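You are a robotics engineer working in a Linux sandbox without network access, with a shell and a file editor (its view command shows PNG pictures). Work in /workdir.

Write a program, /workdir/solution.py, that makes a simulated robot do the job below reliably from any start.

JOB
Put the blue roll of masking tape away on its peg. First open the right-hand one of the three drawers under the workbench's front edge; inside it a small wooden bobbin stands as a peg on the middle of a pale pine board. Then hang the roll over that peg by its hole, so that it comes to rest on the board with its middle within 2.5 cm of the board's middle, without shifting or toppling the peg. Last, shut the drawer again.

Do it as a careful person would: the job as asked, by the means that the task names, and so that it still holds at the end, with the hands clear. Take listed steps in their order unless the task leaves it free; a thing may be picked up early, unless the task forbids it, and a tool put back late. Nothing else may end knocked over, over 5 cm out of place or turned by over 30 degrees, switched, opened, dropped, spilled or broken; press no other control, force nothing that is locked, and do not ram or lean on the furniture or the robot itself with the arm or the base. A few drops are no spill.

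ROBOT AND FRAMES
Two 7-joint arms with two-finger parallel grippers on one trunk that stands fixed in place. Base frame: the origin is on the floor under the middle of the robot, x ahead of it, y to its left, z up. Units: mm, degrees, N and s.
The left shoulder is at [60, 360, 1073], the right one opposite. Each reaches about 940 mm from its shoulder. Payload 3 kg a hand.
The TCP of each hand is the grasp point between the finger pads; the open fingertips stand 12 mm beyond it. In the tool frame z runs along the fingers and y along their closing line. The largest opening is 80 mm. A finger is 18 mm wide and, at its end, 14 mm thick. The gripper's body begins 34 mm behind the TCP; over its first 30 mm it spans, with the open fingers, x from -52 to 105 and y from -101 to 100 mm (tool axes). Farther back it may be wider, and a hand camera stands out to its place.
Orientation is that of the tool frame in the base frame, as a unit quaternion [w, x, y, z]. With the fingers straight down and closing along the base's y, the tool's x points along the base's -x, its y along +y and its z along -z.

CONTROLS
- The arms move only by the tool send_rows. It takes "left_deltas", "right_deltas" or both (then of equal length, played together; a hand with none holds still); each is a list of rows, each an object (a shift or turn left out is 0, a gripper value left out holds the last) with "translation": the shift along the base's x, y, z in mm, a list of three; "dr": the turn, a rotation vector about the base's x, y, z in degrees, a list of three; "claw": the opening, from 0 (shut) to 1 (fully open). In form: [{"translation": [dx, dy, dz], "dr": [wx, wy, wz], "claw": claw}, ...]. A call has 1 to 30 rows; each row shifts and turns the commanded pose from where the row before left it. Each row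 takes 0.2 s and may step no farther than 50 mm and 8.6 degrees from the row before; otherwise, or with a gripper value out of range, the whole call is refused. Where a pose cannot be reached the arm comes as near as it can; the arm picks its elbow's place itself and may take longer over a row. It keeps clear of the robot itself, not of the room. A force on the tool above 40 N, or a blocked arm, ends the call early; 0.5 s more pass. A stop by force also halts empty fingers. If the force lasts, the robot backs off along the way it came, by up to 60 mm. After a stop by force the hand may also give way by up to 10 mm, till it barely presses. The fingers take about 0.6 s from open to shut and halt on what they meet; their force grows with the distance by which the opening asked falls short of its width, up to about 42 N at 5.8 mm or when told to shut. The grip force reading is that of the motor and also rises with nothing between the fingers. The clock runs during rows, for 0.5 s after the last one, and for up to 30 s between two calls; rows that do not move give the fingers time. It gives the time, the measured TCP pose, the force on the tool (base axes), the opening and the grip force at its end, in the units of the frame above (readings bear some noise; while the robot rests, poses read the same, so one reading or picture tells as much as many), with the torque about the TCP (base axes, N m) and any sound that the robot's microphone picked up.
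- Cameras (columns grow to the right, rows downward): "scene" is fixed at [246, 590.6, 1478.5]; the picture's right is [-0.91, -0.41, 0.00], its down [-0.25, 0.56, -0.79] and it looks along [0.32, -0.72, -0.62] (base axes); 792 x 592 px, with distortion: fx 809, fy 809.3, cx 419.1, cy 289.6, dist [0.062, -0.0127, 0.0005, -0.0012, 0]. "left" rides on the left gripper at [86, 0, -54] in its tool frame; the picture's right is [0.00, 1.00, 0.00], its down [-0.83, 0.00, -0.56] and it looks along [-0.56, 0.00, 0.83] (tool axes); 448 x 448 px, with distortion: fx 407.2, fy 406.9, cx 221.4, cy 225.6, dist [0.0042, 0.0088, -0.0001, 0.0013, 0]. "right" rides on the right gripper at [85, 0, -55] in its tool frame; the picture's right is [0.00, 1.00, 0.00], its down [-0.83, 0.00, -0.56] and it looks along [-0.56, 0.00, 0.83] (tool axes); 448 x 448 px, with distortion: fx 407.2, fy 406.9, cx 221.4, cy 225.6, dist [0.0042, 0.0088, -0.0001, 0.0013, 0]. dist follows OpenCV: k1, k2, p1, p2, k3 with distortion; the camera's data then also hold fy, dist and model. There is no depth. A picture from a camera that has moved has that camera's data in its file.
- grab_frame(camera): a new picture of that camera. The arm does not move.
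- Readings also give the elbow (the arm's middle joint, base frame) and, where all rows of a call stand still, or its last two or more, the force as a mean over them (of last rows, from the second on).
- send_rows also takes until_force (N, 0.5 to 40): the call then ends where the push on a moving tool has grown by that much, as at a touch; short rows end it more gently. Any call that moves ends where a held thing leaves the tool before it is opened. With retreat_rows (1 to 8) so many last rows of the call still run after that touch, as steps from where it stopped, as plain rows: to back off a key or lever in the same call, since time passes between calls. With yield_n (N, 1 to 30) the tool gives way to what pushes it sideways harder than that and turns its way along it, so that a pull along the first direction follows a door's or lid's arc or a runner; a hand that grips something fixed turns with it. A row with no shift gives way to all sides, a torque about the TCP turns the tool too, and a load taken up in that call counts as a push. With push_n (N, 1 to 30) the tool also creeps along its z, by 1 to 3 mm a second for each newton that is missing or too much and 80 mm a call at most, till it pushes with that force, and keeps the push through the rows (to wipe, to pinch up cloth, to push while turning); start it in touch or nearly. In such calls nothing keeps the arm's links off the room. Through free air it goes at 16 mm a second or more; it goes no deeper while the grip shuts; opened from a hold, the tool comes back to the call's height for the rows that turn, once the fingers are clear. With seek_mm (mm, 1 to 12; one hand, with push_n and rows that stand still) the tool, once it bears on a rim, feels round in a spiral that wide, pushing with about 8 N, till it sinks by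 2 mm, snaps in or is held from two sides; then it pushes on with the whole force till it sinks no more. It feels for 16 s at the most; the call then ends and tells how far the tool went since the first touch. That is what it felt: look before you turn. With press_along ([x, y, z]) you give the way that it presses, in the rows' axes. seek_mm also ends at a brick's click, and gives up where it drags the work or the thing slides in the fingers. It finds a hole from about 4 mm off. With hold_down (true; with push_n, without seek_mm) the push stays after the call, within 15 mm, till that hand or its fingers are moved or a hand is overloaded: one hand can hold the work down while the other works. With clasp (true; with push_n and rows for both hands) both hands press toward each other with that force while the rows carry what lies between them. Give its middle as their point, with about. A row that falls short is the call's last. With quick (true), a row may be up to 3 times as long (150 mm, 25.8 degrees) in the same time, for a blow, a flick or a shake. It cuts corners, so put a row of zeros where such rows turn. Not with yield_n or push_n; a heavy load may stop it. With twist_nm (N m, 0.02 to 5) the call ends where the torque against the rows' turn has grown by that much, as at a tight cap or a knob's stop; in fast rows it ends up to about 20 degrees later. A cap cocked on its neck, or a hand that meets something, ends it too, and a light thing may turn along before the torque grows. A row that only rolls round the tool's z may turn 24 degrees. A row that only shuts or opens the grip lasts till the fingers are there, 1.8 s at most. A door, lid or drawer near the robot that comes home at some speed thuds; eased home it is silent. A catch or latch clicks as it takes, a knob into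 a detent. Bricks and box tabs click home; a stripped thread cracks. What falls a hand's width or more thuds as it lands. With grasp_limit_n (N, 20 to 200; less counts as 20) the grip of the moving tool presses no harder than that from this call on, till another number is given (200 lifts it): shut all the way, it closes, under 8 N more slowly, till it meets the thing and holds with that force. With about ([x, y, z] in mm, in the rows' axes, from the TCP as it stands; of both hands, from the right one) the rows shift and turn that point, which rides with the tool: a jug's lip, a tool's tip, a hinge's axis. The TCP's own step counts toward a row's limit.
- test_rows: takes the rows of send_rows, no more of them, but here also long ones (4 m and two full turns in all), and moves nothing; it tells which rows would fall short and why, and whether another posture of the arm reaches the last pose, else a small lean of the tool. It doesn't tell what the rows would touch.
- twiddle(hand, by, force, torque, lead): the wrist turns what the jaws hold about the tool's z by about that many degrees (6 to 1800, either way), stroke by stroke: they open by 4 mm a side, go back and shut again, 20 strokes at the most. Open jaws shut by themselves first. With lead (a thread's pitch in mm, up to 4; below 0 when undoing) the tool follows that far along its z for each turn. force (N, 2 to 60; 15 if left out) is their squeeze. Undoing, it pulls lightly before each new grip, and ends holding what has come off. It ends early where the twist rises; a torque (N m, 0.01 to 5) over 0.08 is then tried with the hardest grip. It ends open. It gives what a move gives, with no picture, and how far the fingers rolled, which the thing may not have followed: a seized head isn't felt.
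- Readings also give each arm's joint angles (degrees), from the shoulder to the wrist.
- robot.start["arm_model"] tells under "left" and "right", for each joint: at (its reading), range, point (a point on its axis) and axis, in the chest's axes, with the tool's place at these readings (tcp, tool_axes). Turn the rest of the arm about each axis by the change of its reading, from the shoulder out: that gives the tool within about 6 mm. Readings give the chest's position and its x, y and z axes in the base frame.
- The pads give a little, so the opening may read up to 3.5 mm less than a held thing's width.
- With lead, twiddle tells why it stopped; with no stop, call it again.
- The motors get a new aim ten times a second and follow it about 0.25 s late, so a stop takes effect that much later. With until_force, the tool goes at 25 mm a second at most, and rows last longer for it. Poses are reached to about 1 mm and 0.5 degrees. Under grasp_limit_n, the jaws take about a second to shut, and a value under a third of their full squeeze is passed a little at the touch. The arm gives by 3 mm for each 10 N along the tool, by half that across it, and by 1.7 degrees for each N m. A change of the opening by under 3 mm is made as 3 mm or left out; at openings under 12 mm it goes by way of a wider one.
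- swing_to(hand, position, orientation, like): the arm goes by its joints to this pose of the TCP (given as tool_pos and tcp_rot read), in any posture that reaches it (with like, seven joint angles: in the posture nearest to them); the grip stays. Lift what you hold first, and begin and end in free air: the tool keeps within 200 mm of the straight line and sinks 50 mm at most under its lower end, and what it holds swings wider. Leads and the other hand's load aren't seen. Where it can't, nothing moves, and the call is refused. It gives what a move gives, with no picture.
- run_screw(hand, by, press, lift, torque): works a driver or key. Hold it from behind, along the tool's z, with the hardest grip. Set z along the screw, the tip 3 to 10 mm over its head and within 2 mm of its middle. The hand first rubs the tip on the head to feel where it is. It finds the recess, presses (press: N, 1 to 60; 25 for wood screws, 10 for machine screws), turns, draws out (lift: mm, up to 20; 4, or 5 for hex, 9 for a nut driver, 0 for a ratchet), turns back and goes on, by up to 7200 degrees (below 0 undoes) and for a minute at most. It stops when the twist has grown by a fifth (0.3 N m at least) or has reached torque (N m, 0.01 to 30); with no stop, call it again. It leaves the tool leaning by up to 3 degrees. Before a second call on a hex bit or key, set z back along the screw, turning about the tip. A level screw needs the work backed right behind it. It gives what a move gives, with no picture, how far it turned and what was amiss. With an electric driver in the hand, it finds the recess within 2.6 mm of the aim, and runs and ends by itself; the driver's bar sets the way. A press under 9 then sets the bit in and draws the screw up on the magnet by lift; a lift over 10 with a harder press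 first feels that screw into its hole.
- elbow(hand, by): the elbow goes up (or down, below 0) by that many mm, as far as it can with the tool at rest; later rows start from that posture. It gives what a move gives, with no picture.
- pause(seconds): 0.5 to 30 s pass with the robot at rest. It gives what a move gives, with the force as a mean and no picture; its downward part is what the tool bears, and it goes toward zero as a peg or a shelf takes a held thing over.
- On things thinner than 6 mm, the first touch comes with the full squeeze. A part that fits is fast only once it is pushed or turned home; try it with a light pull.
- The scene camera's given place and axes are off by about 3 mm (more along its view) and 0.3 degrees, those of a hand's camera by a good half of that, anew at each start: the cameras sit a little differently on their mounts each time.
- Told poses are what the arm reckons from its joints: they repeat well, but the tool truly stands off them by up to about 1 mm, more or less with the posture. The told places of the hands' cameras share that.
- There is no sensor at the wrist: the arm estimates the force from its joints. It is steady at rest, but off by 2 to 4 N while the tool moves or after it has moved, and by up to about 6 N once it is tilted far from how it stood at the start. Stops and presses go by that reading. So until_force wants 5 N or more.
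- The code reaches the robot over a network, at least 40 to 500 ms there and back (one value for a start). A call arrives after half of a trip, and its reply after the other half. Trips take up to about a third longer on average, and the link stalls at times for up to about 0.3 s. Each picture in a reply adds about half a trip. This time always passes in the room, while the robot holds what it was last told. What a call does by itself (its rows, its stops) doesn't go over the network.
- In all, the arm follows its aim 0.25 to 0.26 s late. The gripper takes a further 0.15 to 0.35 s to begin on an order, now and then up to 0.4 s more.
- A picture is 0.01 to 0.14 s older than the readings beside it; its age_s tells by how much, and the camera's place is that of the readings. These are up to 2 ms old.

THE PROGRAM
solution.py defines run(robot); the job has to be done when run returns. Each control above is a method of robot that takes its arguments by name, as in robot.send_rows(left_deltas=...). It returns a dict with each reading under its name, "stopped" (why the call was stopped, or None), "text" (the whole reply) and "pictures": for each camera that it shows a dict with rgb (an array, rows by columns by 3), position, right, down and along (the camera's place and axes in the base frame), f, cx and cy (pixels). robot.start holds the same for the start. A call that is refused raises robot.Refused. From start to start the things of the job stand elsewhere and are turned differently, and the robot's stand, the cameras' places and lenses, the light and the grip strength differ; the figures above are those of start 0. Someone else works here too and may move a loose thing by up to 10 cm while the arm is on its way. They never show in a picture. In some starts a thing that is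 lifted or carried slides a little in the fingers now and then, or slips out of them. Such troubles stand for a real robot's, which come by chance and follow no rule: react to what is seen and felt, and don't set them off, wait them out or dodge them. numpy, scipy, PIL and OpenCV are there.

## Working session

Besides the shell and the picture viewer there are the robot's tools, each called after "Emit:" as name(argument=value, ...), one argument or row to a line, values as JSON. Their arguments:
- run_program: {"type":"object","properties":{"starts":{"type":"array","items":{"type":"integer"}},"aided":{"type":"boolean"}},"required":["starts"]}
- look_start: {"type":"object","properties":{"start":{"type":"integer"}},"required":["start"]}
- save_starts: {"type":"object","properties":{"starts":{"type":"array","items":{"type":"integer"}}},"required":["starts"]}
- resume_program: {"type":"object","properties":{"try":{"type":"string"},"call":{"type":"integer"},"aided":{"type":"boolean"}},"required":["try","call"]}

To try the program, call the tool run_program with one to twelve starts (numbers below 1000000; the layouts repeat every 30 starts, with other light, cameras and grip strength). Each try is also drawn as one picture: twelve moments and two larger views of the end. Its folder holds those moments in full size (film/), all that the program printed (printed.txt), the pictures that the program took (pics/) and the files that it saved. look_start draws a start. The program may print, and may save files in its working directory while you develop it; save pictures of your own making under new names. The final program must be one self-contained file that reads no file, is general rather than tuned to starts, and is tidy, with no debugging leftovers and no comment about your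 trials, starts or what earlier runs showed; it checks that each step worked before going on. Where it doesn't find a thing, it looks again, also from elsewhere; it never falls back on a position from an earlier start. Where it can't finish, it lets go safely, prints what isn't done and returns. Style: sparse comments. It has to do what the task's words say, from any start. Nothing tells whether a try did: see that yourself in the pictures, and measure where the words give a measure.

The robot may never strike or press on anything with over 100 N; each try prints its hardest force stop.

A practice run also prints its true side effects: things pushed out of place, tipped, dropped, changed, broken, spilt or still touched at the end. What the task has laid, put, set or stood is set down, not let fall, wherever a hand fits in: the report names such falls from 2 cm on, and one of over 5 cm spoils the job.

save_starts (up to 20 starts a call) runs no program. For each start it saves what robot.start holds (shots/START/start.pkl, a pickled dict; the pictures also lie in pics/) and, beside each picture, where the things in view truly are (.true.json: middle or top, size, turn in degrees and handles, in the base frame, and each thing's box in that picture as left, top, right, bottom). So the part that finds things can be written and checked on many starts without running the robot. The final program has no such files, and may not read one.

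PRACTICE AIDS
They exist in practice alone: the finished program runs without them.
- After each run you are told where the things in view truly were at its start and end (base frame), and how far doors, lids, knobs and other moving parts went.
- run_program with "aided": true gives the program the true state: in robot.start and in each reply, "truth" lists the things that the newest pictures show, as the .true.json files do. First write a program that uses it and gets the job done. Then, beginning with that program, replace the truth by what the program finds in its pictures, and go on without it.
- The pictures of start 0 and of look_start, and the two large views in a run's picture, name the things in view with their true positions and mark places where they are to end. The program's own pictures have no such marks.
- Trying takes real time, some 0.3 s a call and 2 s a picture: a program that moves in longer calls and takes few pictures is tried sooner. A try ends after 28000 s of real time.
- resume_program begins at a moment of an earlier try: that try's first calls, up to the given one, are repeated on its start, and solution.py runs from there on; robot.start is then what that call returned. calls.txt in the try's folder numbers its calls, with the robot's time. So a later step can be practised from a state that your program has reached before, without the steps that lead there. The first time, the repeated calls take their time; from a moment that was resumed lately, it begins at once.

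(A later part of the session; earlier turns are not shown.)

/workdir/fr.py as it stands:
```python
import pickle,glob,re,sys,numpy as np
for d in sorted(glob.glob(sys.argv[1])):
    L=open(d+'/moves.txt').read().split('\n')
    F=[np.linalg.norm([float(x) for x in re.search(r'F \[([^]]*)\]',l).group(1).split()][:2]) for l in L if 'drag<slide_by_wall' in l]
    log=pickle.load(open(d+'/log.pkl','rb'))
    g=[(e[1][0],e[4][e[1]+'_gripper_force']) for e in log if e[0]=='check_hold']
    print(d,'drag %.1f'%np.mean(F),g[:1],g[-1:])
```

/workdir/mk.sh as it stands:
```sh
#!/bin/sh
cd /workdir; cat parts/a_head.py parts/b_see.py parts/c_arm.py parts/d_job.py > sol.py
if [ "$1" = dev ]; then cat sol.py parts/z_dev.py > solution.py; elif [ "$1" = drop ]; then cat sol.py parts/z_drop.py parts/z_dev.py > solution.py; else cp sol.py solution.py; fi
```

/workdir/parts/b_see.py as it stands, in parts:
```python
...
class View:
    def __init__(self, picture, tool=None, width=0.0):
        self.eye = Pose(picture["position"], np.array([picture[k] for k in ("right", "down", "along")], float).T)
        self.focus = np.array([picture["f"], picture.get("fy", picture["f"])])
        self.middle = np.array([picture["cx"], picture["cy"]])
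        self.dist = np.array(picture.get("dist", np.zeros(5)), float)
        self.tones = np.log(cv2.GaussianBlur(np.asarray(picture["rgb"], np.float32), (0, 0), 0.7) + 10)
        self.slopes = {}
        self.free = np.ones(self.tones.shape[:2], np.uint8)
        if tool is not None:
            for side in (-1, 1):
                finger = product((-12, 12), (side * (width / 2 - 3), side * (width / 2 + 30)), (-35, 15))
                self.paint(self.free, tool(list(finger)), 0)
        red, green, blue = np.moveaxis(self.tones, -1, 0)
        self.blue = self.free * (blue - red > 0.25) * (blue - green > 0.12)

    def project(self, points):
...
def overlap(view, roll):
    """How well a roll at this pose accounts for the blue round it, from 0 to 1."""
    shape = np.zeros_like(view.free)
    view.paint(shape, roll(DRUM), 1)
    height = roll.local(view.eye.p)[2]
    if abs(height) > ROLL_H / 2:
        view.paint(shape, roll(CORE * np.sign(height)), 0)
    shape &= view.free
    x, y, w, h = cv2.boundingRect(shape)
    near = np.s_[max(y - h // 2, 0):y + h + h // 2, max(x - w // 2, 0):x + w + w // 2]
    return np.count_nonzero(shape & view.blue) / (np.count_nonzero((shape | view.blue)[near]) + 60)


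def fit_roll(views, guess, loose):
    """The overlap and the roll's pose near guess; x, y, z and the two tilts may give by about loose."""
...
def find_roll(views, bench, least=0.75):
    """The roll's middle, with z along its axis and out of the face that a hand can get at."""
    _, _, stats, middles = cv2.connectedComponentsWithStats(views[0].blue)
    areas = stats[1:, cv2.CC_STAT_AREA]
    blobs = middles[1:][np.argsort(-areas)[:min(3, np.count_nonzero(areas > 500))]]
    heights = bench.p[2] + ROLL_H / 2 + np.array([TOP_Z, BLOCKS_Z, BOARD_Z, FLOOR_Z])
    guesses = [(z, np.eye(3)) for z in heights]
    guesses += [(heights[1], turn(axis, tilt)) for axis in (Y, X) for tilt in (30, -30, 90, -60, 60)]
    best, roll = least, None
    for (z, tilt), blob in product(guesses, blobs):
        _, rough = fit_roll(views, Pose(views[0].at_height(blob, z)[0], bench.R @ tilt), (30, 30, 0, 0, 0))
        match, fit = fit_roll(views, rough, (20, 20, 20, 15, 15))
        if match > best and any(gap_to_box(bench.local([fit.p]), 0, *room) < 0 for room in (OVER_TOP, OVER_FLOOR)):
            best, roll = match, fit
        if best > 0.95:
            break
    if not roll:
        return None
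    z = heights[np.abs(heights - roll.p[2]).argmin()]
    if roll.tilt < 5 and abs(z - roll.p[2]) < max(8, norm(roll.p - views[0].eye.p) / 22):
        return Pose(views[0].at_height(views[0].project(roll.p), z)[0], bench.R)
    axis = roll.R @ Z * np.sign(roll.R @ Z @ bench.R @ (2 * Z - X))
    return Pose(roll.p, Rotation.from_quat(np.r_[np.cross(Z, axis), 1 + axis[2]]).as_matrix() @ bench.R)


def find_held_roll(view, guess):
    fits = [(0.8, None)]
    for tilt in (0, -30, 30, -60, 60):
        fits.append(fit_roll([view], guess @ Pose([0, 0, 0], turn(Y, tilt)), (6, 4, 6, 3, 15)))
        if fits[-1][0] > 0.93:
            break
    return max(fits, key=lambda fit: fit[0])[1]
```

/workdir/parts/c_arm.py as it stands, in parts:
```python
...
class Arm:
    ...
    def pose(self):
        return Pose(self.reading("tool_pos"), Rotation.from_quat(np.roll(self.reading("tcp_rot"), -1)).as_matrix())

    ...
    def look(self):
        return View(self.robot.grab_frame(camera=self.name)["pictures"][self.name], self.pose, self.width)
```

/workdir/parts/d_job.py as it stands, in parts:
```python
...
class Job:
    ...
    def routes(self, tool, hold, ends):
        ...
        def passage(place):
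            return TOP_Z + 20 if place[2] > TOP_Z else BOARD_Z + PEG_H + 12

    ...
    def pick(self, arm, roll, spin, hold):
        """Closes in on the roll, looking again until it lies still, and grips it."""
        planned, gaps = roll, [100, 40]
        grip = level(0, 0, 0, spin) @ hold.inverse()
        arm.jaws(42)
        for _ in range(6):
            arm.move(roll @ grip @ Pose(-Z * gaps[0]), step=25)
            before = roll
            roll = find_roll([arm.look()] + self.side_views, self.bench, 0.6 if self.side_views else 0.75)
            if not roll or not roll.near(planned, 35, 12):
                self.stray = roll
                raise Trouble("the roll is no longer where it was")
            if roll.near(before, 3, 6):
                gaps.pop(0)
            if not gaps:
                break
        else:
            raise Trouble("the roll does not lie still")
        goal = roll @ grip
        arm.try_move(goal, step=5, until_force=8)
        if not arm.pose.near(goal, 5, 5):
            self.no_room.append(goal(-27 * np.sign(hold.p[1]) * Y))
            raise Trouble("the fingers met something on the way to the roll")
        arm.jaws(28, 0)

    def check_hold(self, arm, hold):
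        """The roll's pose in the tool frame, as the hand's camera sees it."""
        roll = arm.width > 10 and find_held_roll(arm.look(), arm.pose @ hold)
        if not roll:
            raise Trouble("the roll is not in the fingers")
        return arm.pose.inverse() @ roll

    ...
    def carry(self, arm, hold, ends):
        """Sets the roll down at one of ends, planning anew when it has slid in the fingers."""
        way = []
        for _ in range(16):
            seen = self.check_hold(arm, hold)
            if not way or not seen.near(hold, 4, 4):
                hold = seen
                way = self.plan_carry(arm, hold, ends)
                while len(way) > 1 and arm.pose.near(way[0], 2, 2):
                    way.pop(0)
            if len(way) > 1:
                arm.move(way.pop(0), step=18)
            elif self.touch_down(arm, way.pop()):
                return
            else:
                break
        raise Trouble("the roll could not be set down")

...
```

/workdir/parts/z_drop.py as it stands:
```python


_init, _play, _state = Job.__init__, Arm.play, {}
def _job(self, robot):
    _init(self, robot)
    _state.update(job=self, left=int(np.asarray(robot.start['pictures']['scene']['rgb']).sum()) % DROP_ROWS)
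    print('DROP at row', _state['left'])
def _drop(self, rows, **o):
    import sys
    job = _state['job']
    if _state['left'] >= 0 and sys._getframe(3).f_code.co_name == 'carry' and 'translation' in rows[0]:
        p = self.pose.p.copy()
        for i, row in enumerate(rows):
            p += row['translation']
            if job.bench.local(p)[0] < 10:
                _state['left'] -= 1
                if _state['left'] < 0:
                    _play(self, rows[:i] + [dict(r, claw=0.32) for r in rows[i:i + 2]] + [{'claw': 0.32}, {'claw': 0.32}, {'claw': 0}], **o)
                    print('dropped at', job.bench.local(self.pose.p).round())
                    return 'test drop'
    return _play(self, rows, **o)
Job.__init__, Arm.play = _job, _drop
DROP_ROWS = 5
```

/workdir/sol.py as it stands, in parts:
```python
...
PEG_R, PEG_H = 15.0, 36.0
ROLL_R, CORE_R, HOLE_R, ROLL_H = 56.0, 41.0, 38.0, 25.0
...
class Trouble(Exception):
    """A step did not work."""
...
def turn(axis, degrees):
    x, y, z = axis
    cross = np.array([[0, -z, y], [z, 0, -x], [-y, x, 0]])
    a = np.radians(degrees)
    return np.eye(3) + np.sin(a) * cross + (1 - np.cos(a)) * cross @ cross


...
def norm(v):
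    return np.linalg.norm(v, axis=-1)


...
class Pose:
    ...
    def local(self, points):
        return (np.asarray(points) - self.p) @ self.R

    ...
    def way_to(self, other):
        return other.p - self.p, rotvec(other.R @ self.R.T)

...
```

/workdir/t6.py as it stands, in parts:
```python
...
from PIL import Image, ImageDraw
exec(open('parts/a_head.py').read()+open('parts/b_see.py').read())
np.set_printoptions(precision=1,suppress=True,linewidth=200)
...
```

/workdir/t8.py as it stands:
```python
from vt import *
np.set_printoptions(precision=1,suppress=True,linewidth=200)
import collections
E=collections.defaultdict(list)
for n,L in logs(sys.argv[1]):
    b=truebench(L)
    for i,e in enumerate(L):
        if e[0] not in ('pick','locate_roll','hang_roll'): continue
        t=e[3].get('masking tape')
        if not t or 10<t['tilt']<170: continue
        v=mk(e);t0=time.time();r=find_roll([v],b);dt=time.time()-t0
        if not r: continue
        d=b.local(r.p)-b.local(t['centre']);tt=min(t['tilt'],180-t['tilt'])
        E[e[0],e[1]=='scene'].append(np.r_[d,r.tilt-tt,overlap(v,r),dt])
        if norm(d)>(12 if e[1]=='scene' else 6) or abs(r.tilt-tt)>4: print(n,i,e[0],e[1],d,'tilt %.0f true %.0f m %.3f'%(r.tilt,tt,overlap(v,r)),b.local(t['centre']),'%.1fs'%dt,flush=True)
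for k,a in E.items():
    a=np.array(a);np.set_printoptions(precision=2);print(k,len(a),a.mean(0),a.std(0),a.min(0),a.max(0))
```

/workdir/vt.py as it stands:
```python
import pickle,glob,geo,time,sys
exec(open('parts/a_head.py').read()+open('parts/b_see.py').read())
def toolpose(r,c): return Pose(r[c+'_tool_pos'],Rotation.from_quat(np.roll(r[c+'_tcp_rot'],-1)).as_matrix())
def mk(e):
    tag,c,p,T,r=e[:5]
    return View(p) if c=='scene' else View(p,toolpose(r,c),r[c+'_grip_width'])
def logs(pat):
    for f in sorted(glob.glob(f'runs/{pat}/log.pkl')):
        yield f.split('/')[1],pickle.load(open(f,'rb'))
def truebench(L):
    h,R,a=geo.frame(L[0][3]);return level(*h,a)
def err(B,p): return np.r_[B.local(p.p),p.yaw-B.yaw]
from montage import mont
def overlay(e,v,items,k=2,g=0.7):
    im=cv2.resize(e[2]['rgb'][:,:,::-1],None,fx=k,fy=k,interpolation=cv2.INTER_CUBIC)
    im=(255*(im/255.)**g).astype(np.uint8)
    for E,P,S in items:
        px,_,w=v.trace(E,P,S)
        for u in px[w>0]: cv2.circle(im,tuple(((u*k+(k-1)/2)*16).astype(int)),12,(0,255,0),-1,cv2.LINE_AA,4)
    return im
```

```bash
cd /workdir && python - <<'E'
def rep(a,b):
    global s
    assert s.count(a)==1,(a,s.count(a))
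    s=s.replace(a,b)
s=open('parts/b_see.py').read()
rep('''        self.blue = self.free * (blue - red > 0.25) * (blue - green > 0.12)
''','''        self.blue = np.uint8((blue - red > 0.25) & (blue - green > 0.12))
        sheen = cv2.dilate(self.blue, np.ones((61, 61), np.uint8)) & (blue > red)
        self.telling = self.blue | (self.free > sheen)
''')
rep("    shape &= view.free\n","    shape &= view.telling\n")
rep('''    if roll.tilt < 5 and abs(z - roll.p[2]) < max(8, norm(roll.p - views[0].eye.p) / 22):
''','''    if len(views) == 1 and roll.tilt < 5 and abs(z - roll.p[2]) < max(8, norm(roll.p - views[0].eye.p) / 22):
''')
a=s.index("def find_held_roll")
s=s[:a]+'''def find_held_roll(view, guess):
    fits = [(0.75, None)]
    for sunk, tilt in ((0, 0), (12, 0), (0, -30), (0, 30), (0, -60), (0, 60)):
        match, roll = fit_roll([view], guess @ Pose(-Z * sunk, turn(Y, tilt)), (5, 4, 6, 4, 10))
        fits.append((match - norm(guess.way_to(roll)).sum() / 1000, roll))
        if fits[-1][0] > 0.95:
            break
    return max(fits, key=lambda fit: fit[0])[1]


'''
open('parts/b_see.py','w').write(s)
s=open('parts/d_job.py').read()
rep("BOARD_Z + PEG_H + 12","BOARD_Z + PEG_H + 26")
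rep("[arm.look()] + self.side_views","self.side_views + [arm.look()]")
rep('''        if not roll:
            raise Trouble("the roll is not in the fingers")
''','''        if not roll or roll.local(arm.pose.p)[2] > ROLL_H / 2 + 16:
            raise Trouble("the roll is not in the fingers")
''')
rep('''        way = []
        for _ in range(16):
            seen = self.check_hold(arm, hold)
''','''        way, first = [], None
        for _ in range(16):
            seen = self.check_hold(arm, hold)
            first = first or seen
            if seen.p[2] > first.p[2] + 10 and self.bench.local(arm.pose.p)[0] > ROLL_R:
                raise Trouble("the roll has slid to the fingertips")
''')
open('parts/d_job.py','w').write(s)
s=open('t8.py').read()
rep("if not t or","if n=='010_start5' or not t or")
rep("if not r: continue","if not r: (e[0]=='pick' or e[1]=='scene') and print(n,i,e[0],e[1],'None'); continue")
open('t8.py','w').write(s)
E
(OMP_NUM_THREADS=1 python t14.py old > /tmp/c.txt 2>&1; OMP_NUM_THREADS=1 python t8.py '008*' > /tmp/a.txt 2>&1) &  OMP_NUM_THREADS=1 timeout 500 python t8.py '0[01][90]*' > /tmp/b.txt 2>&1; wait; cat /tmp/c.txt /tmp/a.txt; echo; head -70 /tmp/b.txt
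```

```text
012_start7 12 [ 6.4  1.7 -5.6] 1 0 m 0.99
012_start7 35 [ 6.6  0.1 -5.1] 4 4 m 1.00
012_start7 38 [ 6.3  0.6 -5.3] 3 2 m 1.00
012_start7 39 [ 7.1  0.7 -7.4] 5 2 m 1.00
012_start7 40 [ 6.8  0.9 -6.4] 4 2 m 1.00
012_start7 41 [ 7.3  0.8 -7.2] 4 2 m 1.00
012_start7 51 [ 6.4  0.4 -6.3] 5 3 m 1.00
012_start7 52 [ 6.5  1.1 -5.8] 5 3 m 1.00
old 319 [ 1.2  0.6 -0.6  0.4 99.7] [ 3.7  2.7  3.4  1.6 99.8] [2.1 1.4 1.9 0.9 0.5] [93.7 99.2 99.4]
008_start12 5 locate_roll scene [  7.6 -14.1  -0.5] tilt 0 true 0 m 0.933 [162.1  72.9 150. ] 2.2s
008_start12 13 locate_roll scene [  7.3 -14.6  -0.5] tilt 0 true 0 m 0.931 [162.8  76.  150. ] 0.1s
008_start12 21 locate_roll scene [  6.  -14.4  -0.5] tilt 0 true 0 m 0.942 [103.7  63.6 150. ] 0.1s
008_start13 5 locate_roll scene None
008_start13 12 locate_roll scene None
008_start16 7 pick left [-5.1 10.9 -1.5] tilt 0 true 0 m 0.947 [ 205.4 -213.5  151. ] 0.1s
008_start18 6 locate_roll scene [11.7  7.9 -0.5] tilt 0 true 0 m 0.955 [ 93.3 -11.9 150. ] 0.1s
008_start18 14 locate_roll scene [11.9  7.9 -0.5] tilt 0 true 0 m 0.954 [ 80.6  -7.8 150. ] 0.1s
008_start18 18 pick right [-5.7 -9.3 -0.5] tilt 0 true 0 m 0.817 [142.7  38.1 150. ] 0.1s
008_start18 20 locate_roll scene [12.9  9.1 -0.5] tilt 0 true 0 m 0.950 [150.2  43.5 150. ] 0.1s
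008_start26 5 locate_roll scene [ 11.3 -16.6  -1.5] tilt 0 true 0 m 0.930 [ 151.7 -132.3  151. ] 2.2s
008_start26 11 locate_roll scene [ 12.8 -17.3  -1.5] tilt 0 true 0 m 0.932 [ 204.  -118.5  151. ] 2.2s
008_start4 17 pick left None
('locate_roll', True) 31 [ 2.92 -4.41 -0.82  0.    0.93  0.95] [6.28 7.44 0.47 0.   0.04 1.01] [ -9.36 -17.29  -1.5    0.     0.86   0.13] [12.89  9.11 -0.5   0.    0.98  2.32]
('pick', False) 96 [-0.39 -0.43 -0.79  0.    0.96  0.11] [1.57 1.97 0.45 0.   0.04 0.01] [-5.66 -9.26 -1.5   0.    0.82  0.09] [ 3.51 10.9  -0.5   0.    1.    0.13]
('hang_roll', False) 11 [-1.05  0.28  0.05  0.    0.94  0.3 ] [1.13 1.32 0.5  0.   0.02 0.46] [-2.27 -2.16 -0.5   0.    0.88  0.13] [1.52 2.29 0.5  0.   0.97 1.76]
('locate_roll', False) 2 [-2.45 -0.9  -0.5   0.    0.95  0.11] [0.13 0.54 0.   0.   0.   0.01] [-2.58 -1.44 -0.5   0.    0.95  0.1 ] [-2.33 -0.36 -0.5   0.    0.95  0.12]

009_start19 5 locate_roll scene None
009_start19 13 locate_roll scene None
009_start21 5 locate_roll scene [11.8 -8.8 -0.5] tilt 0 true 0 m 0.978 [145.8 105.1 150. ] 0.1s
009_start22 5 locate_roll scene None
009_start22 14 locate_roll scene None
009_start25 5 locate_roll scene None
009_start27 5 locate_roll scene None
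009_start28 5 locate_roll scene [-6.3 17.9 -0.5] tilt 0 true 0 m 0.864 [131.9  21.6 150. ] 2.3s
010_start0 8 pick left [-6.5 -0.2 -0.5] tilt 0 true 0 m 0.974 [193.2 129.5 150. ] 0.1s
010_start21 5 locate_roll scene [10.7 -8.9 -0.5] tilt 0 true 0 m 0.978 [ 77.5  41.4 150. ] 0.1s
010_start27 5 locate_roll scene None
010_start28 5 locate_roll scene [-6.3 17.7 -0.5] tilt 0 true 0 m 0.871 [131.9  21.6 150. ] 2.3s
('locate_roll', False) 7 [-0.06  1.45 -1.21  0.    0.96  0.11] [2.13 2.06 0.45 0.   0.03 0.01] [-2.48 -1.69 -1.5   0.    0.91  0.1 ] [ 3.26  3.88 -0.5   0.    0.99  0.12]
('pick', False) 87 [-1.31  0.11 -0.87  0.    0.96  0.13] [1.8  1.82 0.61 0.   0.03 0.05] [-6.47 -3.09 -1.5   0.    0.85  0.09] [3.34 3.71 0.5  0.   1.   0.35]
('hang_roll', False) 19 [-0.92  0.33  0.13  0.    0.95  0.17] [1.56 1.81 0.48 0.   0.02 0.04] [-3.59 -2.96 -0.5   0.    0.9   0.12] [2.13 4.17 0.5  0.   0.98 0.23]
('locate_roll', True) 17 [ 2.73 -0.51 -0.85  0.    0.94  0.53] [5.56 8.75 0.48 0.   0.04 0.81] [-6.33 -8.94 -1.5   0.    0.86  0.13] [11.83 17.92 -0.5   0.    0.98  2.29]
```

```bash
cd /workdir && ./mk.sh dev && python -c "import solution" && (python -m pyflakes sol.py; python -m pycodestyle --max-line-length=120 sol.py) 2>&1 | head; awk 'length>120' sol.py; grep -n -B4 "^# Arms\|^# The job\|^# Pictures" sol.py
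```

```text
python3.13: No module named pyflakes
python3.13: No module named pycodestyle
106-def fingers_down(x, y, z, yaw=0.0, lean=0.0):
107-    return Pose([x, y, z], turn(Z, yaw) @ turn(Y, -lean) @ DOWN)
108-
109-
110:# Pictures
--
408-            break
409-    return max(fits, key=lambda fit: fit[0])[1]
410-
411-
412:# Arms
--
574-    def look(self):
575-        return View(self.robot.grab_frame(camera=self.name)["pictures"][self.name], self.pose, self.width)
576-
577-
578:# The job
```

Emit:
run_program(
  starts=[39,44,47,53,56,59,54,37,42,46,49,57],
  aided=true,
)

```text
start 39: the program ran to its end; ended at 195 s after 108 calls; force stops 0; side effects: none; picture: runs/013_start39/film.png
truly, at the start (base frame, mm): right bench drawer middle [873.0, -33.0, 710.0], slid to 0.0 (shut 0.0, open 359.0); masking tape middle [711.0, -219.0, 870.0], turned 157.0 degrees; walnut peg middle [998.0, 276.0, 908.0], slid to 0.0 (shut 0.0, open 22.0)
truly, at the end (base frame, mm): right bench drawer middle [873.0, -33.0, 710.0], slid to 0.0 (shut 0.0, open 359.0); masking tape middle [997.0, -143.0, 711.0], turned 153.0 degrees; pine shelf blank middle [1008.0, -150.0, 686.0], turned -3.0 degrees; beech bobbin middle [1008.0, -150.0, 716.0], turned -93.0 degrees
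truly, parts that move: right bench drawer slides from 0 (shut) to 359 (open) mm: 0 at the start, 0 to 356.2 on the way, 0 at the end; walnut peg slides from 0 (shut) to 22 (open) mm: 0 at the start, 0 to 0 on the way, 0 at the end; second screw thread slides from 0 (shut) to 12 (open) mm: 0 at the start, 0 to 0 on the way, 0 at the end; second brass screw turns from 0 (shut) to 2160 (open) degrees: 0 at the start, 0 to 0 on the way, 0 at the end
The roll hangs on its peg and the drawer is shut.

start 44: the program ran to its end; ended at 228 s after 108 calls; force stops 0; side effects: none; picture: runs/013_start44/film.png
truly, at the start (base frame, mm): right bench drawer middle [852.0, 8.0, 707.0], slid to 0.0 (shut 0.0, open 359.0); masking tape middle [776.0, -195.0, 867.0], turned -33.0 degrees; walnut peg middle [991.0, 311.0, 906.0], slid to 0.0 (shut 0.0, open 22.0)
truly, at the end (base frame, mm): right bench drawer middle [852.0, 8.0, 707.0], slid to 0.0 (shut 0.0, open 359.0); masking tape middle [794.0, -143.0, 708.0], turned -40.0 degrees; pine shelf blank middle [792.0, -150.0, 683.0], turned -5.0 degrees; beech bobbin middle [792.0, -151.0, 714.0], turned -95.0 degrees; cork block middle [730.0, 5.0, 688.0], turned -97.0 degrees
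truly, parts that move: right bench drawer slides from 0 (shut) to 359 (open) mm: 0 at the start, 0 to 357.3 on the way, 0 at the end; walnut peg slides from 0 (shut) to 22 (open) mm: 0 at the start, 0 to 0 on the way, 0 at the end; second screw thread slides from 0 (shut) to 12 (open) mm: 0 at the start, 0 to 0 on the way, 0 at the end
The roll hangs on its peg and the drawer is shut.

start 47: the program ran to its end; ended at 221 s after 109 calls; force stops 0; side effects: none; picture: runs/013_start47/film.png
truly, at the start (base frame, mm): right bench drawer middle [874.0, 36.0, 720.0], slid to 0.0 (shut 0.0, open 359.0); masking tape middle [845.0, 183.0, 880.0], turned -70.0 degrees
truly, at the end (base frame, mm): right bench drawer middle [874.0, 36.0, 720.0], slid to -0.0 (shut 0.0, open 359.0); masking tape middle [898.0, -64.0, 721.0], turned -60.0 degrees; pine shelf blank middle [897.0, -73.0, 696.0], turned 2.0 degrees; beech bobbin middle [897.0, -73.0, 726.0], turned -88.0 degrees
truly, parts that move: right bench drawer slides from 0 (shut) to 359 (open) mm: 0 at the start, 0 to 356.5 on the way, -0 at the end; second screw thread slides from 0 (shut) to 12 (open) mm: 0 at the start, 0 to 0 on the way, 0 at the end; second brass screw turns from 0 (shut) to 2160 (open) degrees: 0 at the start, 0 to 0 on the way, 0 at the end; middle bench drawer slides from 0 (shut) to 359 (open) mm: 0 at the start, 0 to 0 on the way, 0 at the end; walnut peg slides from 0 (shut) to 22 (open) mm: 0 at the start, 0 to 0 on the way, 0 at the end; brass screw turns from 0 (shut) to 2160 (open) degrees: 0 at the start, 0 to 0 on the way, 0 at the end; screw thread slides from 0 (shut) to 12 (open) mm: 0 at the start, 0 to 0 on the way, 0 at the end
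The roll hangs on its peg and the drawer is shut.

start 53: the program ran to its end; ended at 212 s after 106 calls; force stops 0; side effects: none; picture: runs/013_start53/film.png
truly, at the start (base frame, mm): right bench drawer middle [833.0, 93.0, 705.0], slid to 0.0 (shut 0.0, open 359.0); masking tape middle [752.0, 133.0, 865.0], turned -178.0 degrees; walnut peg middle [940.0, 409.0, 903.0], slid to 0.0 (shut 0.0, open 22.0)
truly, at the end (base frame, mm): right bench drawer middle [833.0, 93.0, 705.0], slid to 0.0 (shut 0.0, open 359.0); masking tape middle [954.0, -7.0, 706.0], turned 170.0 degrees; pine shelf blank middle [958.0, -16.0, 681.0], turned 1.0 degrees; beech bobbin middle [958.0, -16.0, 711.0], turned -89.0 degrees
truly, parts that move: right bench drawer slides from 0 (shut) to 359 (open) mm: 0 at the start, 0 to 357.7 on the way, 0 at the end; walnut peg slides from 0 (shut) to 22 (open) mm: 0 at the start, 0 to 0 on the way, 0 at the end; second screw thread slides from 0 (shut) to 12 (open) mm: 0 at the start, 0 to 0 on the way, 0 at the end; second brass screw turns from 0 (shut) to 2160 (open) degrees: 0 at the start, 0 to 0 on the way, 0 at the end; brass screw turns from 0 (shut) to 2160 (open) degrees: 0 at the start, 0 to 0 on the way, 0 at the end; screw thread slides from 0 (shut) to 12 (open) mm: 0 at the start, 0 to 0 on the way, 0 at the end
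The roll hangs on its peg and the drawer is shut.

start 56: the program ran to its end; ended at 223 s after 107 calls; force stops 0; side effects: none; picture: runs/013_start56/film.png
truly, at the start (base frame, mm): right bench drawer middle [821.0, -144.0, 706.0], slid to 0.0 (shut 0.0, open 359.0); masking tape middle [686.0, -200.0, 866.0], turned -123.0 degrees; pencilled beech rail middle [767.0, -476.0, 866.0], turned -45.0 degrees; cherry panel middle [895.0, -322.0, 862.0], turned -130.0 degrees
truly, at the end (base frame, mm): right bench drawer middle [821.0, -144.0, 706.0], slid to 0.0 (shut 0.0, open 359.0); masking tape middle [839.0, -301.0, 707.0], turned -119.0 degrees; pine shelf blank middle [840.0, -312.0, 682.0], turned -43.0 degrees; beech bobbin middle [840.0, -312.0, 712.0], turned -133.0 degrees
truly, parts that move: right bench drawer slides from 0 (shut) to 359 (open) mm: 0 at the start, 0 to 357.7 on the way, 0 at the end; second brass screw turns from 0 (shut) to 2160 (open) degrees: 0 at the start, 0 to 0 on the way, 0 at the end; brass screw turns from 0 (shut) to 2160 (open) degrees: 0 at the start, 0 to 0 on the way, 0 at the end; second screw thread slides from 0 (shut) to 12 (open) mm: 0 at the start, 0 to 0 on the way, 0 at the end; screw thread slides from 0 (shut) to 12 (open) mm: 0 at the start, 0 to 0 on the way, 0 at the end
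The roll hangs on its peg and the drawer is shut.

start 59: the program ran to its end; ended at 280 s after 125 calls; force stops 1, the hardest at 40 N; side effects: none; picture: runs/013_start59/film.png
truly, at the start (base frame, mm): right bench drawer middle [966.0, -76.0, 711.0], slid to 0.0 (shut 0.0, open 359.0); masking tape middle [776.0, -102.0, 871.0], turned 155.0 degrees
truly, at the end (base frame, mm): right bench drawer middle [966.0, -76.0, 711.0], slid to -0.0 (shut 0.0, open 359.0); masking tape middle [968.0, -208.0, 712.0], turned 109.0 degrees; pine shelf blank middle [964.0, -214.0, 687.0], turned -38.0 degrees; beech bobbin middle [964.0, -214.0, 717.0], turned -128.0 degrees
truly, parts that move: right bench drawer slides from 0 (shut) to 359 (open) mm: 0 at the start, 0 to 358.8 on the way, -0 at the end; second screw thread slides from 0 (shut) to 12 (open) mm: 0 at the start, 0 to 0 on the way, 0 at the end; second brass screw turns from 0 (shut) to 2160 (open) degrees: 0 at the start, 0 to 0 on the way, 0 at the end; brass screw turns from 0 (shut) to 2160 (open) degrees: 0 at the start, 0 to 0 on the way, 0 at the end; screw thread slides from 0 (shut) to 12 (open) mm: 0 at the start, 0 to 0 on the way, 0 at the end
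Looking at the drawer again: the drawer sticks.
The roll hangs on its peg and the drawer is shut.

start 54: the program ran to its end; ended at 217 s after 109 calls; force stops 0; side effects: none; picture: runs/013_start54/film.png
truly, at the start (base frame, mm): right bench drawer middle [768.0, -36.0, 718.0], slid to 0.0 (shut 0.0, open 359.0); masking tape middle [719.0, 96.0, 878.0], turned -134.0 degrees; walnut peg middle [902.0, 270.0, 916.0], slid to 0.0 (shut 0.0, open 22.0); brass screw middle [938.0, 144.0, 921.0], turned to 0.0 degrees (shut 0.0, open 2160.0)
truly, at the end (base frame, mm): right bench drawer middle [768.0, -36.0, 718.0], slid to -0.0 (shut 0.0, open 359.0); masking tape middle [843.0, -142.0, 719.0], turned -134.0 degrees; pine shelf blank middle [843.0, -152.0, 694.0], turned -4.0 degrees; beech bobbin middle [843.0, -152.0, 725.0], turned -94.0 degrees
truly, parts that move: right bench drawer slides from 0 (shut) to 359 (open) mm: 0 at the start, 0 to 356.9 on the way, -0 at the end; walnut peg slides from 0 (shut) to 22 (open) mm: 0 at the start, 0 to 0 on the way, 0 at the end; brass screw turns from 0 (shut) to 2160 (open) degrees: 0 at the start, 0 to 0 on the way, 0 at the end; second screw thread slides from 0 (shut) to 12 (open) mm: 0 at the start, 0 to 0 on the way, 0 at the end; second brass screw turns from 0 (shut) to 2160 (open) degrees: 0 at the start, 0 to 0 on the way, 0 at the end; screw thread slides from 0 (shut) to 12 (open) mm: 0 at the start, 0 to 0 on the way, 0 at the end
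The roll hangs on its peg and the drawer is shut.

start 37: the program ran to its end; ended at 219 s after 126 calls; force stops 0; side effects: none; picture: runs/013_start37/film.png
truly, at the start (base frame, mm): right bench drawer middle [737.0, -134.0, 707.0], slid to 0.0 (shut 0.0, open 359.0); masking tape middle [626.0, -257.0, 868.0], turned -150.0 degrees; pencilled beech rail middle [663.0, -461.0, 868.0], turned -48.0 degrees; cherry panel middle [801.0, -315.0, 864.0], turned -133.0 degrees
truly, at the end (base frame, mm): right bench drawer middle [737.0, -134.0, 707.0], slid to 0.0 (shut 0.0, open 359.0); masking tape middle [684.0, -225.0, 709.0], turned -155.0 degrees; pine shelf blank middle [679.0, -232.0, 684.0], turned -46.0 degrees
truly, parts that move: right bench drawer slides from 0 (shut) to 359 (open) mm: 0 at the start, 0 to 357 on the way, 0 at the end; second screw thread slides from 0 (shut) to 12 (open) mm: 0 at the start, 0 to 0 on the way, 0 at the end; second brass screw turns from 0 (shut) to 2160 (open) degrees: 0 at the start, 0 to 0 on the way, 0 at the end; brass screw turns from 0 (shut) to 2160 (open) degrees: 0 at the start, 0 to 0 on the way, 0 at the end; screw thread slides from 0 (shut) to 12 (open) mm: 0 at the start, 0 to 0 on the way, 0 at the end
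Looking for the roll again: the roll is no longer where it was.
The roll hangs on its peg and the drawer is shut.

start 42: the program ran to its end; ended at 209 s after 107 calls; force stops 0; side effects: none; picture: runs/013_start42/film.png
truly, at the start (base frame, mm): right bench drawer middle [814.0, -60.0, 719.0], slid to 0.0 (shut 0.0, open 359.0); masking tape middle [771.0, 18.0, 879.0], turned -133.0 degrees; walnut peg middle [958.0, 241.0, 917.0], slid to 0.0 (shut 0.0, open 22.0); oak frame rail middle [964.0, 296.0, 886.0], turned -96.0 degrees; pencilled beech rail middle [968.0, -359.0, 879.0], turned -8.0 degrees; cherry panel middle [979.0, -159.0, 875.0], turned -93.0 degrees
truly, at the end (base frame, mm): right bench drawer middle [814.0, -60.0, 719.0], slid to 0.0 (shut 0.0, open 359.0); masking tape middle [840.0, -165.0, 720.0], turned -136.0 degrees; pine shelf blank middle [841.0, -174.0, 695.0], turned -6.0 degrees; beech bobbin middle [841.0, -174.0, 725.0], turned -96.0 degrees
truly, parts that move: right bench drawer slides from 0 (shut) to 359 (open) mm: 0 at the start, 0 to 357.9 on the way, 0 at the end; walnut peg slides from 0 (shut) to 22 (open) mm: 0 at the start, 0 to 0 on the way, 0 at the end; second screw thread slides from 0 (shut) to 12 (open) mm: 0 at the start, 0 to 0 on the way, 0 at the end; second brass screw turns from 0 (shut) to 2160 (open) degrees: 0 at the start, 0 to 0 on the way, 0 at the end; brass screw turns from 0 (shut) to 2160 (open) degrees: 0 at the start, 0 to 0 on the way, 0 at the end; screw thread slides from 0 (shut) to 12 (open) mm: 0 at the start, 0 to 0 on the way, 0 at the end; middle bench drawer slides from 0 (shut) to 359 (open) mm: 0 at the start, 0 to 0 on the way, 0 at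 the end
The roll hangs on its peg and the drawer is shut.

start 46: the program ran to its end; ended at 205 s after 106 calls; force stops 0; side effects: none; picture: runs/013_start46/film.png
truly, at the start (base frame, mm): right bench drawer middle [800.0, 127.0, 716.0], slid to 0.0 (shut 0.0, open 359.0); masking tape middle [790.0, -7.0, 876.0], turned 73.0 degrees; walnut peg middle [874.0, 453.0, 914.0], slid to 0.0 (shut 0.0, open 22.0); brass screw middle [933.0, 336.0, 918.0], turned to 0.0 degrees (shut 0.0, open 2160.0); second brass screw middle [940.0, 272.0, 918.0], turned to 0.0 degrees (shut 0.0, open 2160.0); screw thread middle [933.0, 336.0, 911.0], slid to 0.0 (shut 0.0, open 12.0); second screw thread middle [940.0, 272.0, 911.0], slid to 0.0 (shut 0.0, open 12.0); brass hinge leaf middle [940.0, 304.0, 907.0], turned -83.0 degrees; hinge board middle [937.0, 304.0, 883.0], turned -83.0 degrees; oak frame rail middle [868.0, 507.0, 883.0], turned -83.0 degrees; oak stile middle [924.0, 458.0, 883.0], turned -83.0 degrees
truly, at the end (base frame, mm): right bench drawer middle [800.0, 127.0, 716.0], slid to 0.0 (shut 0.0, open 359.0); masking tape middle [909.0, 39.0, 717.0], turned 87.0 degrees; pine shelf blank middle [911.0, 29.0, 692.0], turned 7.0 degrees; beech bobbin middle [911.0, 29.0, 722.0], turned -83.0 degrees
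truly, parts that move: right bench drawer slides from 0 (shut) to 359 (open) mm: 0 at the start, 0 to 356.7 on the way, 0 at the end; walnut peg slides from 0 (shut) to 22 (open) mm: 0 at the start, 0 to 0 on the way, 0 at the end; brass screw turns from 0 (shut) to 2160 (open) degrees: 0 at the start, 0 to 0 on the way, 0 at the end; second brass screw turns from 0 (shut) to 2160 (open) degrees: 0 at the start, 0 to 0 on the way, 0 at the end; screw thread slides from 0 (shut) to 12 (open) mm: 0 at the start, 0 to 0 on the way, 0 at the end; second screw thread slides from 0 (shut) to 12 (open) mm: 0 at the start, 0 to 0 on the way, 0 at the end
The roll hangs on its peg and the drawer is shut.

start 49: the program ran to its end; ended at 196 s after 109 calls; force stops 0; side effects: none; picture: runs/013_start49/film.png
truly, at the start (base frame, mm): right bench drawer middle [812.0, 42.0, 713.0], slid to 0.0 (shut 0.0, open 359.0); masking tape middle [798.0, -113.0, 873.0], turned -33.0 degrees; walnut peg middle [931.0, 354.0, 911.0], slid to 0.0 (shut 0.0, open 22.0); screw thread middle [972.0, 229.0, 908.0], slid to 0.0 (shut 0.0, open 12.0); second screw thread middle [971.0, 165.0, 908.0], slid to 0.0 (shut 0.0, open 12.0); brass hinge leaf middle [975.0, 197.0, 904.0], turned -92.0 degrees; oak frame rail middle [932.0, 409.0, 880.0], turned -92.0 degrees; hinge board middle [971.0, 197.0, 880.0], turned -92.0 degrees; oak stile middle [981.0, 352.0, 880.0], turned -92.0 degrees
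truly, at the end (base frame, mm): right bench drawer middle [812.0, 42.0, 713.0], slid to -0.0 (shut 0.0, open 359.0); masking tape middle [796.0, -59.0, 714.0], turned -33.0 degrees; pine shelf blank middle [796.0, -68.0, 689.0], turned -2.0 degrees; beech bobbin middle [796.0, -68.0, 719.0], turned -92.0 degrees
truly, parts that move: right bench drawer slides from 0 (shut) to 359 (open) mm: 0 at the start, 0 to 358.8 on the way, -0 at the end; walnut peg slides from 0 (shut) to 22 (open) mm: 0 at the start, 0 to 0 on the way, 0 at the end; screw thread slides from 0 (shut) to 12 (open) mm: 0 at the start, 0 to 0 on the way, 0 at the end; second screw thread slides from 0 (shut) to 12 (open) mm: 0 at the start, 0 to 0 on the way, 0 at the end
The roll hangs on its peg and the drawer is shut.

start 57: the program ran to its end; ended at 332 s after 187 calls; force stops 0; side effects: none; picture: runs/013_start57/film.png
truly, at the start (base frame, mm): right bench drawer middle [777.0, 61.0, 722.0], slid to 0.0 (shut 0.0, open 359.0); masking tape middle [725.0, 53.0, 882.0], turned -121.0 degrees; pencilled beech rail middle [950.0, -226.0, 882.0], turned -4.0 degrees; cherry panel middle [948.0, -26.0, 879.0], turned -89.0 degrees
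truly, at the end (base frame, mm): right bench drawer middle [777.0, 61.0, 722.0], slid to 0.0 (shut 0.0, open 359.0); pine shelf blank middle [890.0, -54.0, 698.0], turned -3.0 degrees; beech bobbin middle [890.0, -54.0, 729.0], turned -93.0 degrees
truly, parts that move: right bench drawer slides from 0 (shut) to 359 (open) mm: 0 at the start, 0 to 357.8 on the way, 0 at the end; second screw thread slides from 0 (shut) to 12 (open) mm: 0 at the start, 0 to 0 on the way, 0 at the end; second brass screw turns from 0 (shut) to 2160 (open) degrees: 0 at the start, 0 to 0 on the way, 0 at the end; brass screw turns from 0 (shut) to 2160 (open) degrees: 0 at the start, 0 to 0 on the way, 0 at the end; walnut peg slides from 0 (shut) to 22 (open) mm: 0 at the start, 0 to 0 on the way, 0 at the end
Looking for the roll again: the roll is no longer where it was.
Looking for the roll again: the right arm did not get through (stopped in row 3 (right hand): the held thing left the tool).
Looking for the roll again: the right arm did not get through (stopped in row 3 (right hand): the held thing left the tool).
The roll hangs on its peg and the drawer is shut.
```

```bash
cd /workdir && grep -B12 -A32 "stopped in row.*over\|stopped in row.*above\|stopped in row.*exceed" runs/013_start59/moves.txt | cut -c1-330 | head -70; python fr.py 'runs/013*'; grep "picture" runs/013_start57/moves.txt | tail -2
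```

```text
runs/013_start37 drag 13.5 [('r', 23.4)] [('r', 23.8)]
runs/013_start39 drag 9.6 [('l', 23.8)] [('l', 23.6)]
runs/013_start42 drag 9.3 [('l', 27.9)] [('l', 28.7)]
runs/013_start44 drag 11.4 [('r', 38.9)] [('r', 38.6)]
runs/013_start46 drag 12.7 [('r', 42.8)] [('r', 43.0)]
runs/013_start47 drag 13.8 [('l', 22.7)] [('l', 23.4)]
runs/013_start49 drag 17.0 [('r', 36.1)] [('r', 36.1)]
runs/013_start53 drag 10.4 [('l', 22.2)] [('l', 22.1)]
runs/013_start54 drag 13.4 [('l', 42.1)] [('l', 42.3)]
runs/013_start56 drag 14.9 [('r', 43.2)] [('r', 42.8)]
runs/013_start57 drag 13.3 [('r', 32.8)] [('r', 33.2)]
runs/013_start59 drag 17.4 [('l', 37.2)] [('l', 37.6)]
   picture 36 hang_roll right tape [532.0, -31.0, 723.0] 0 drawer 357.8 peg [532.0, -38.0, 729.0]
   picture 37 check_opening right tape [889.0, -46.0, 723.0] 0 drawer 0.0 peg [890.0, -54.0, 729.0]
```

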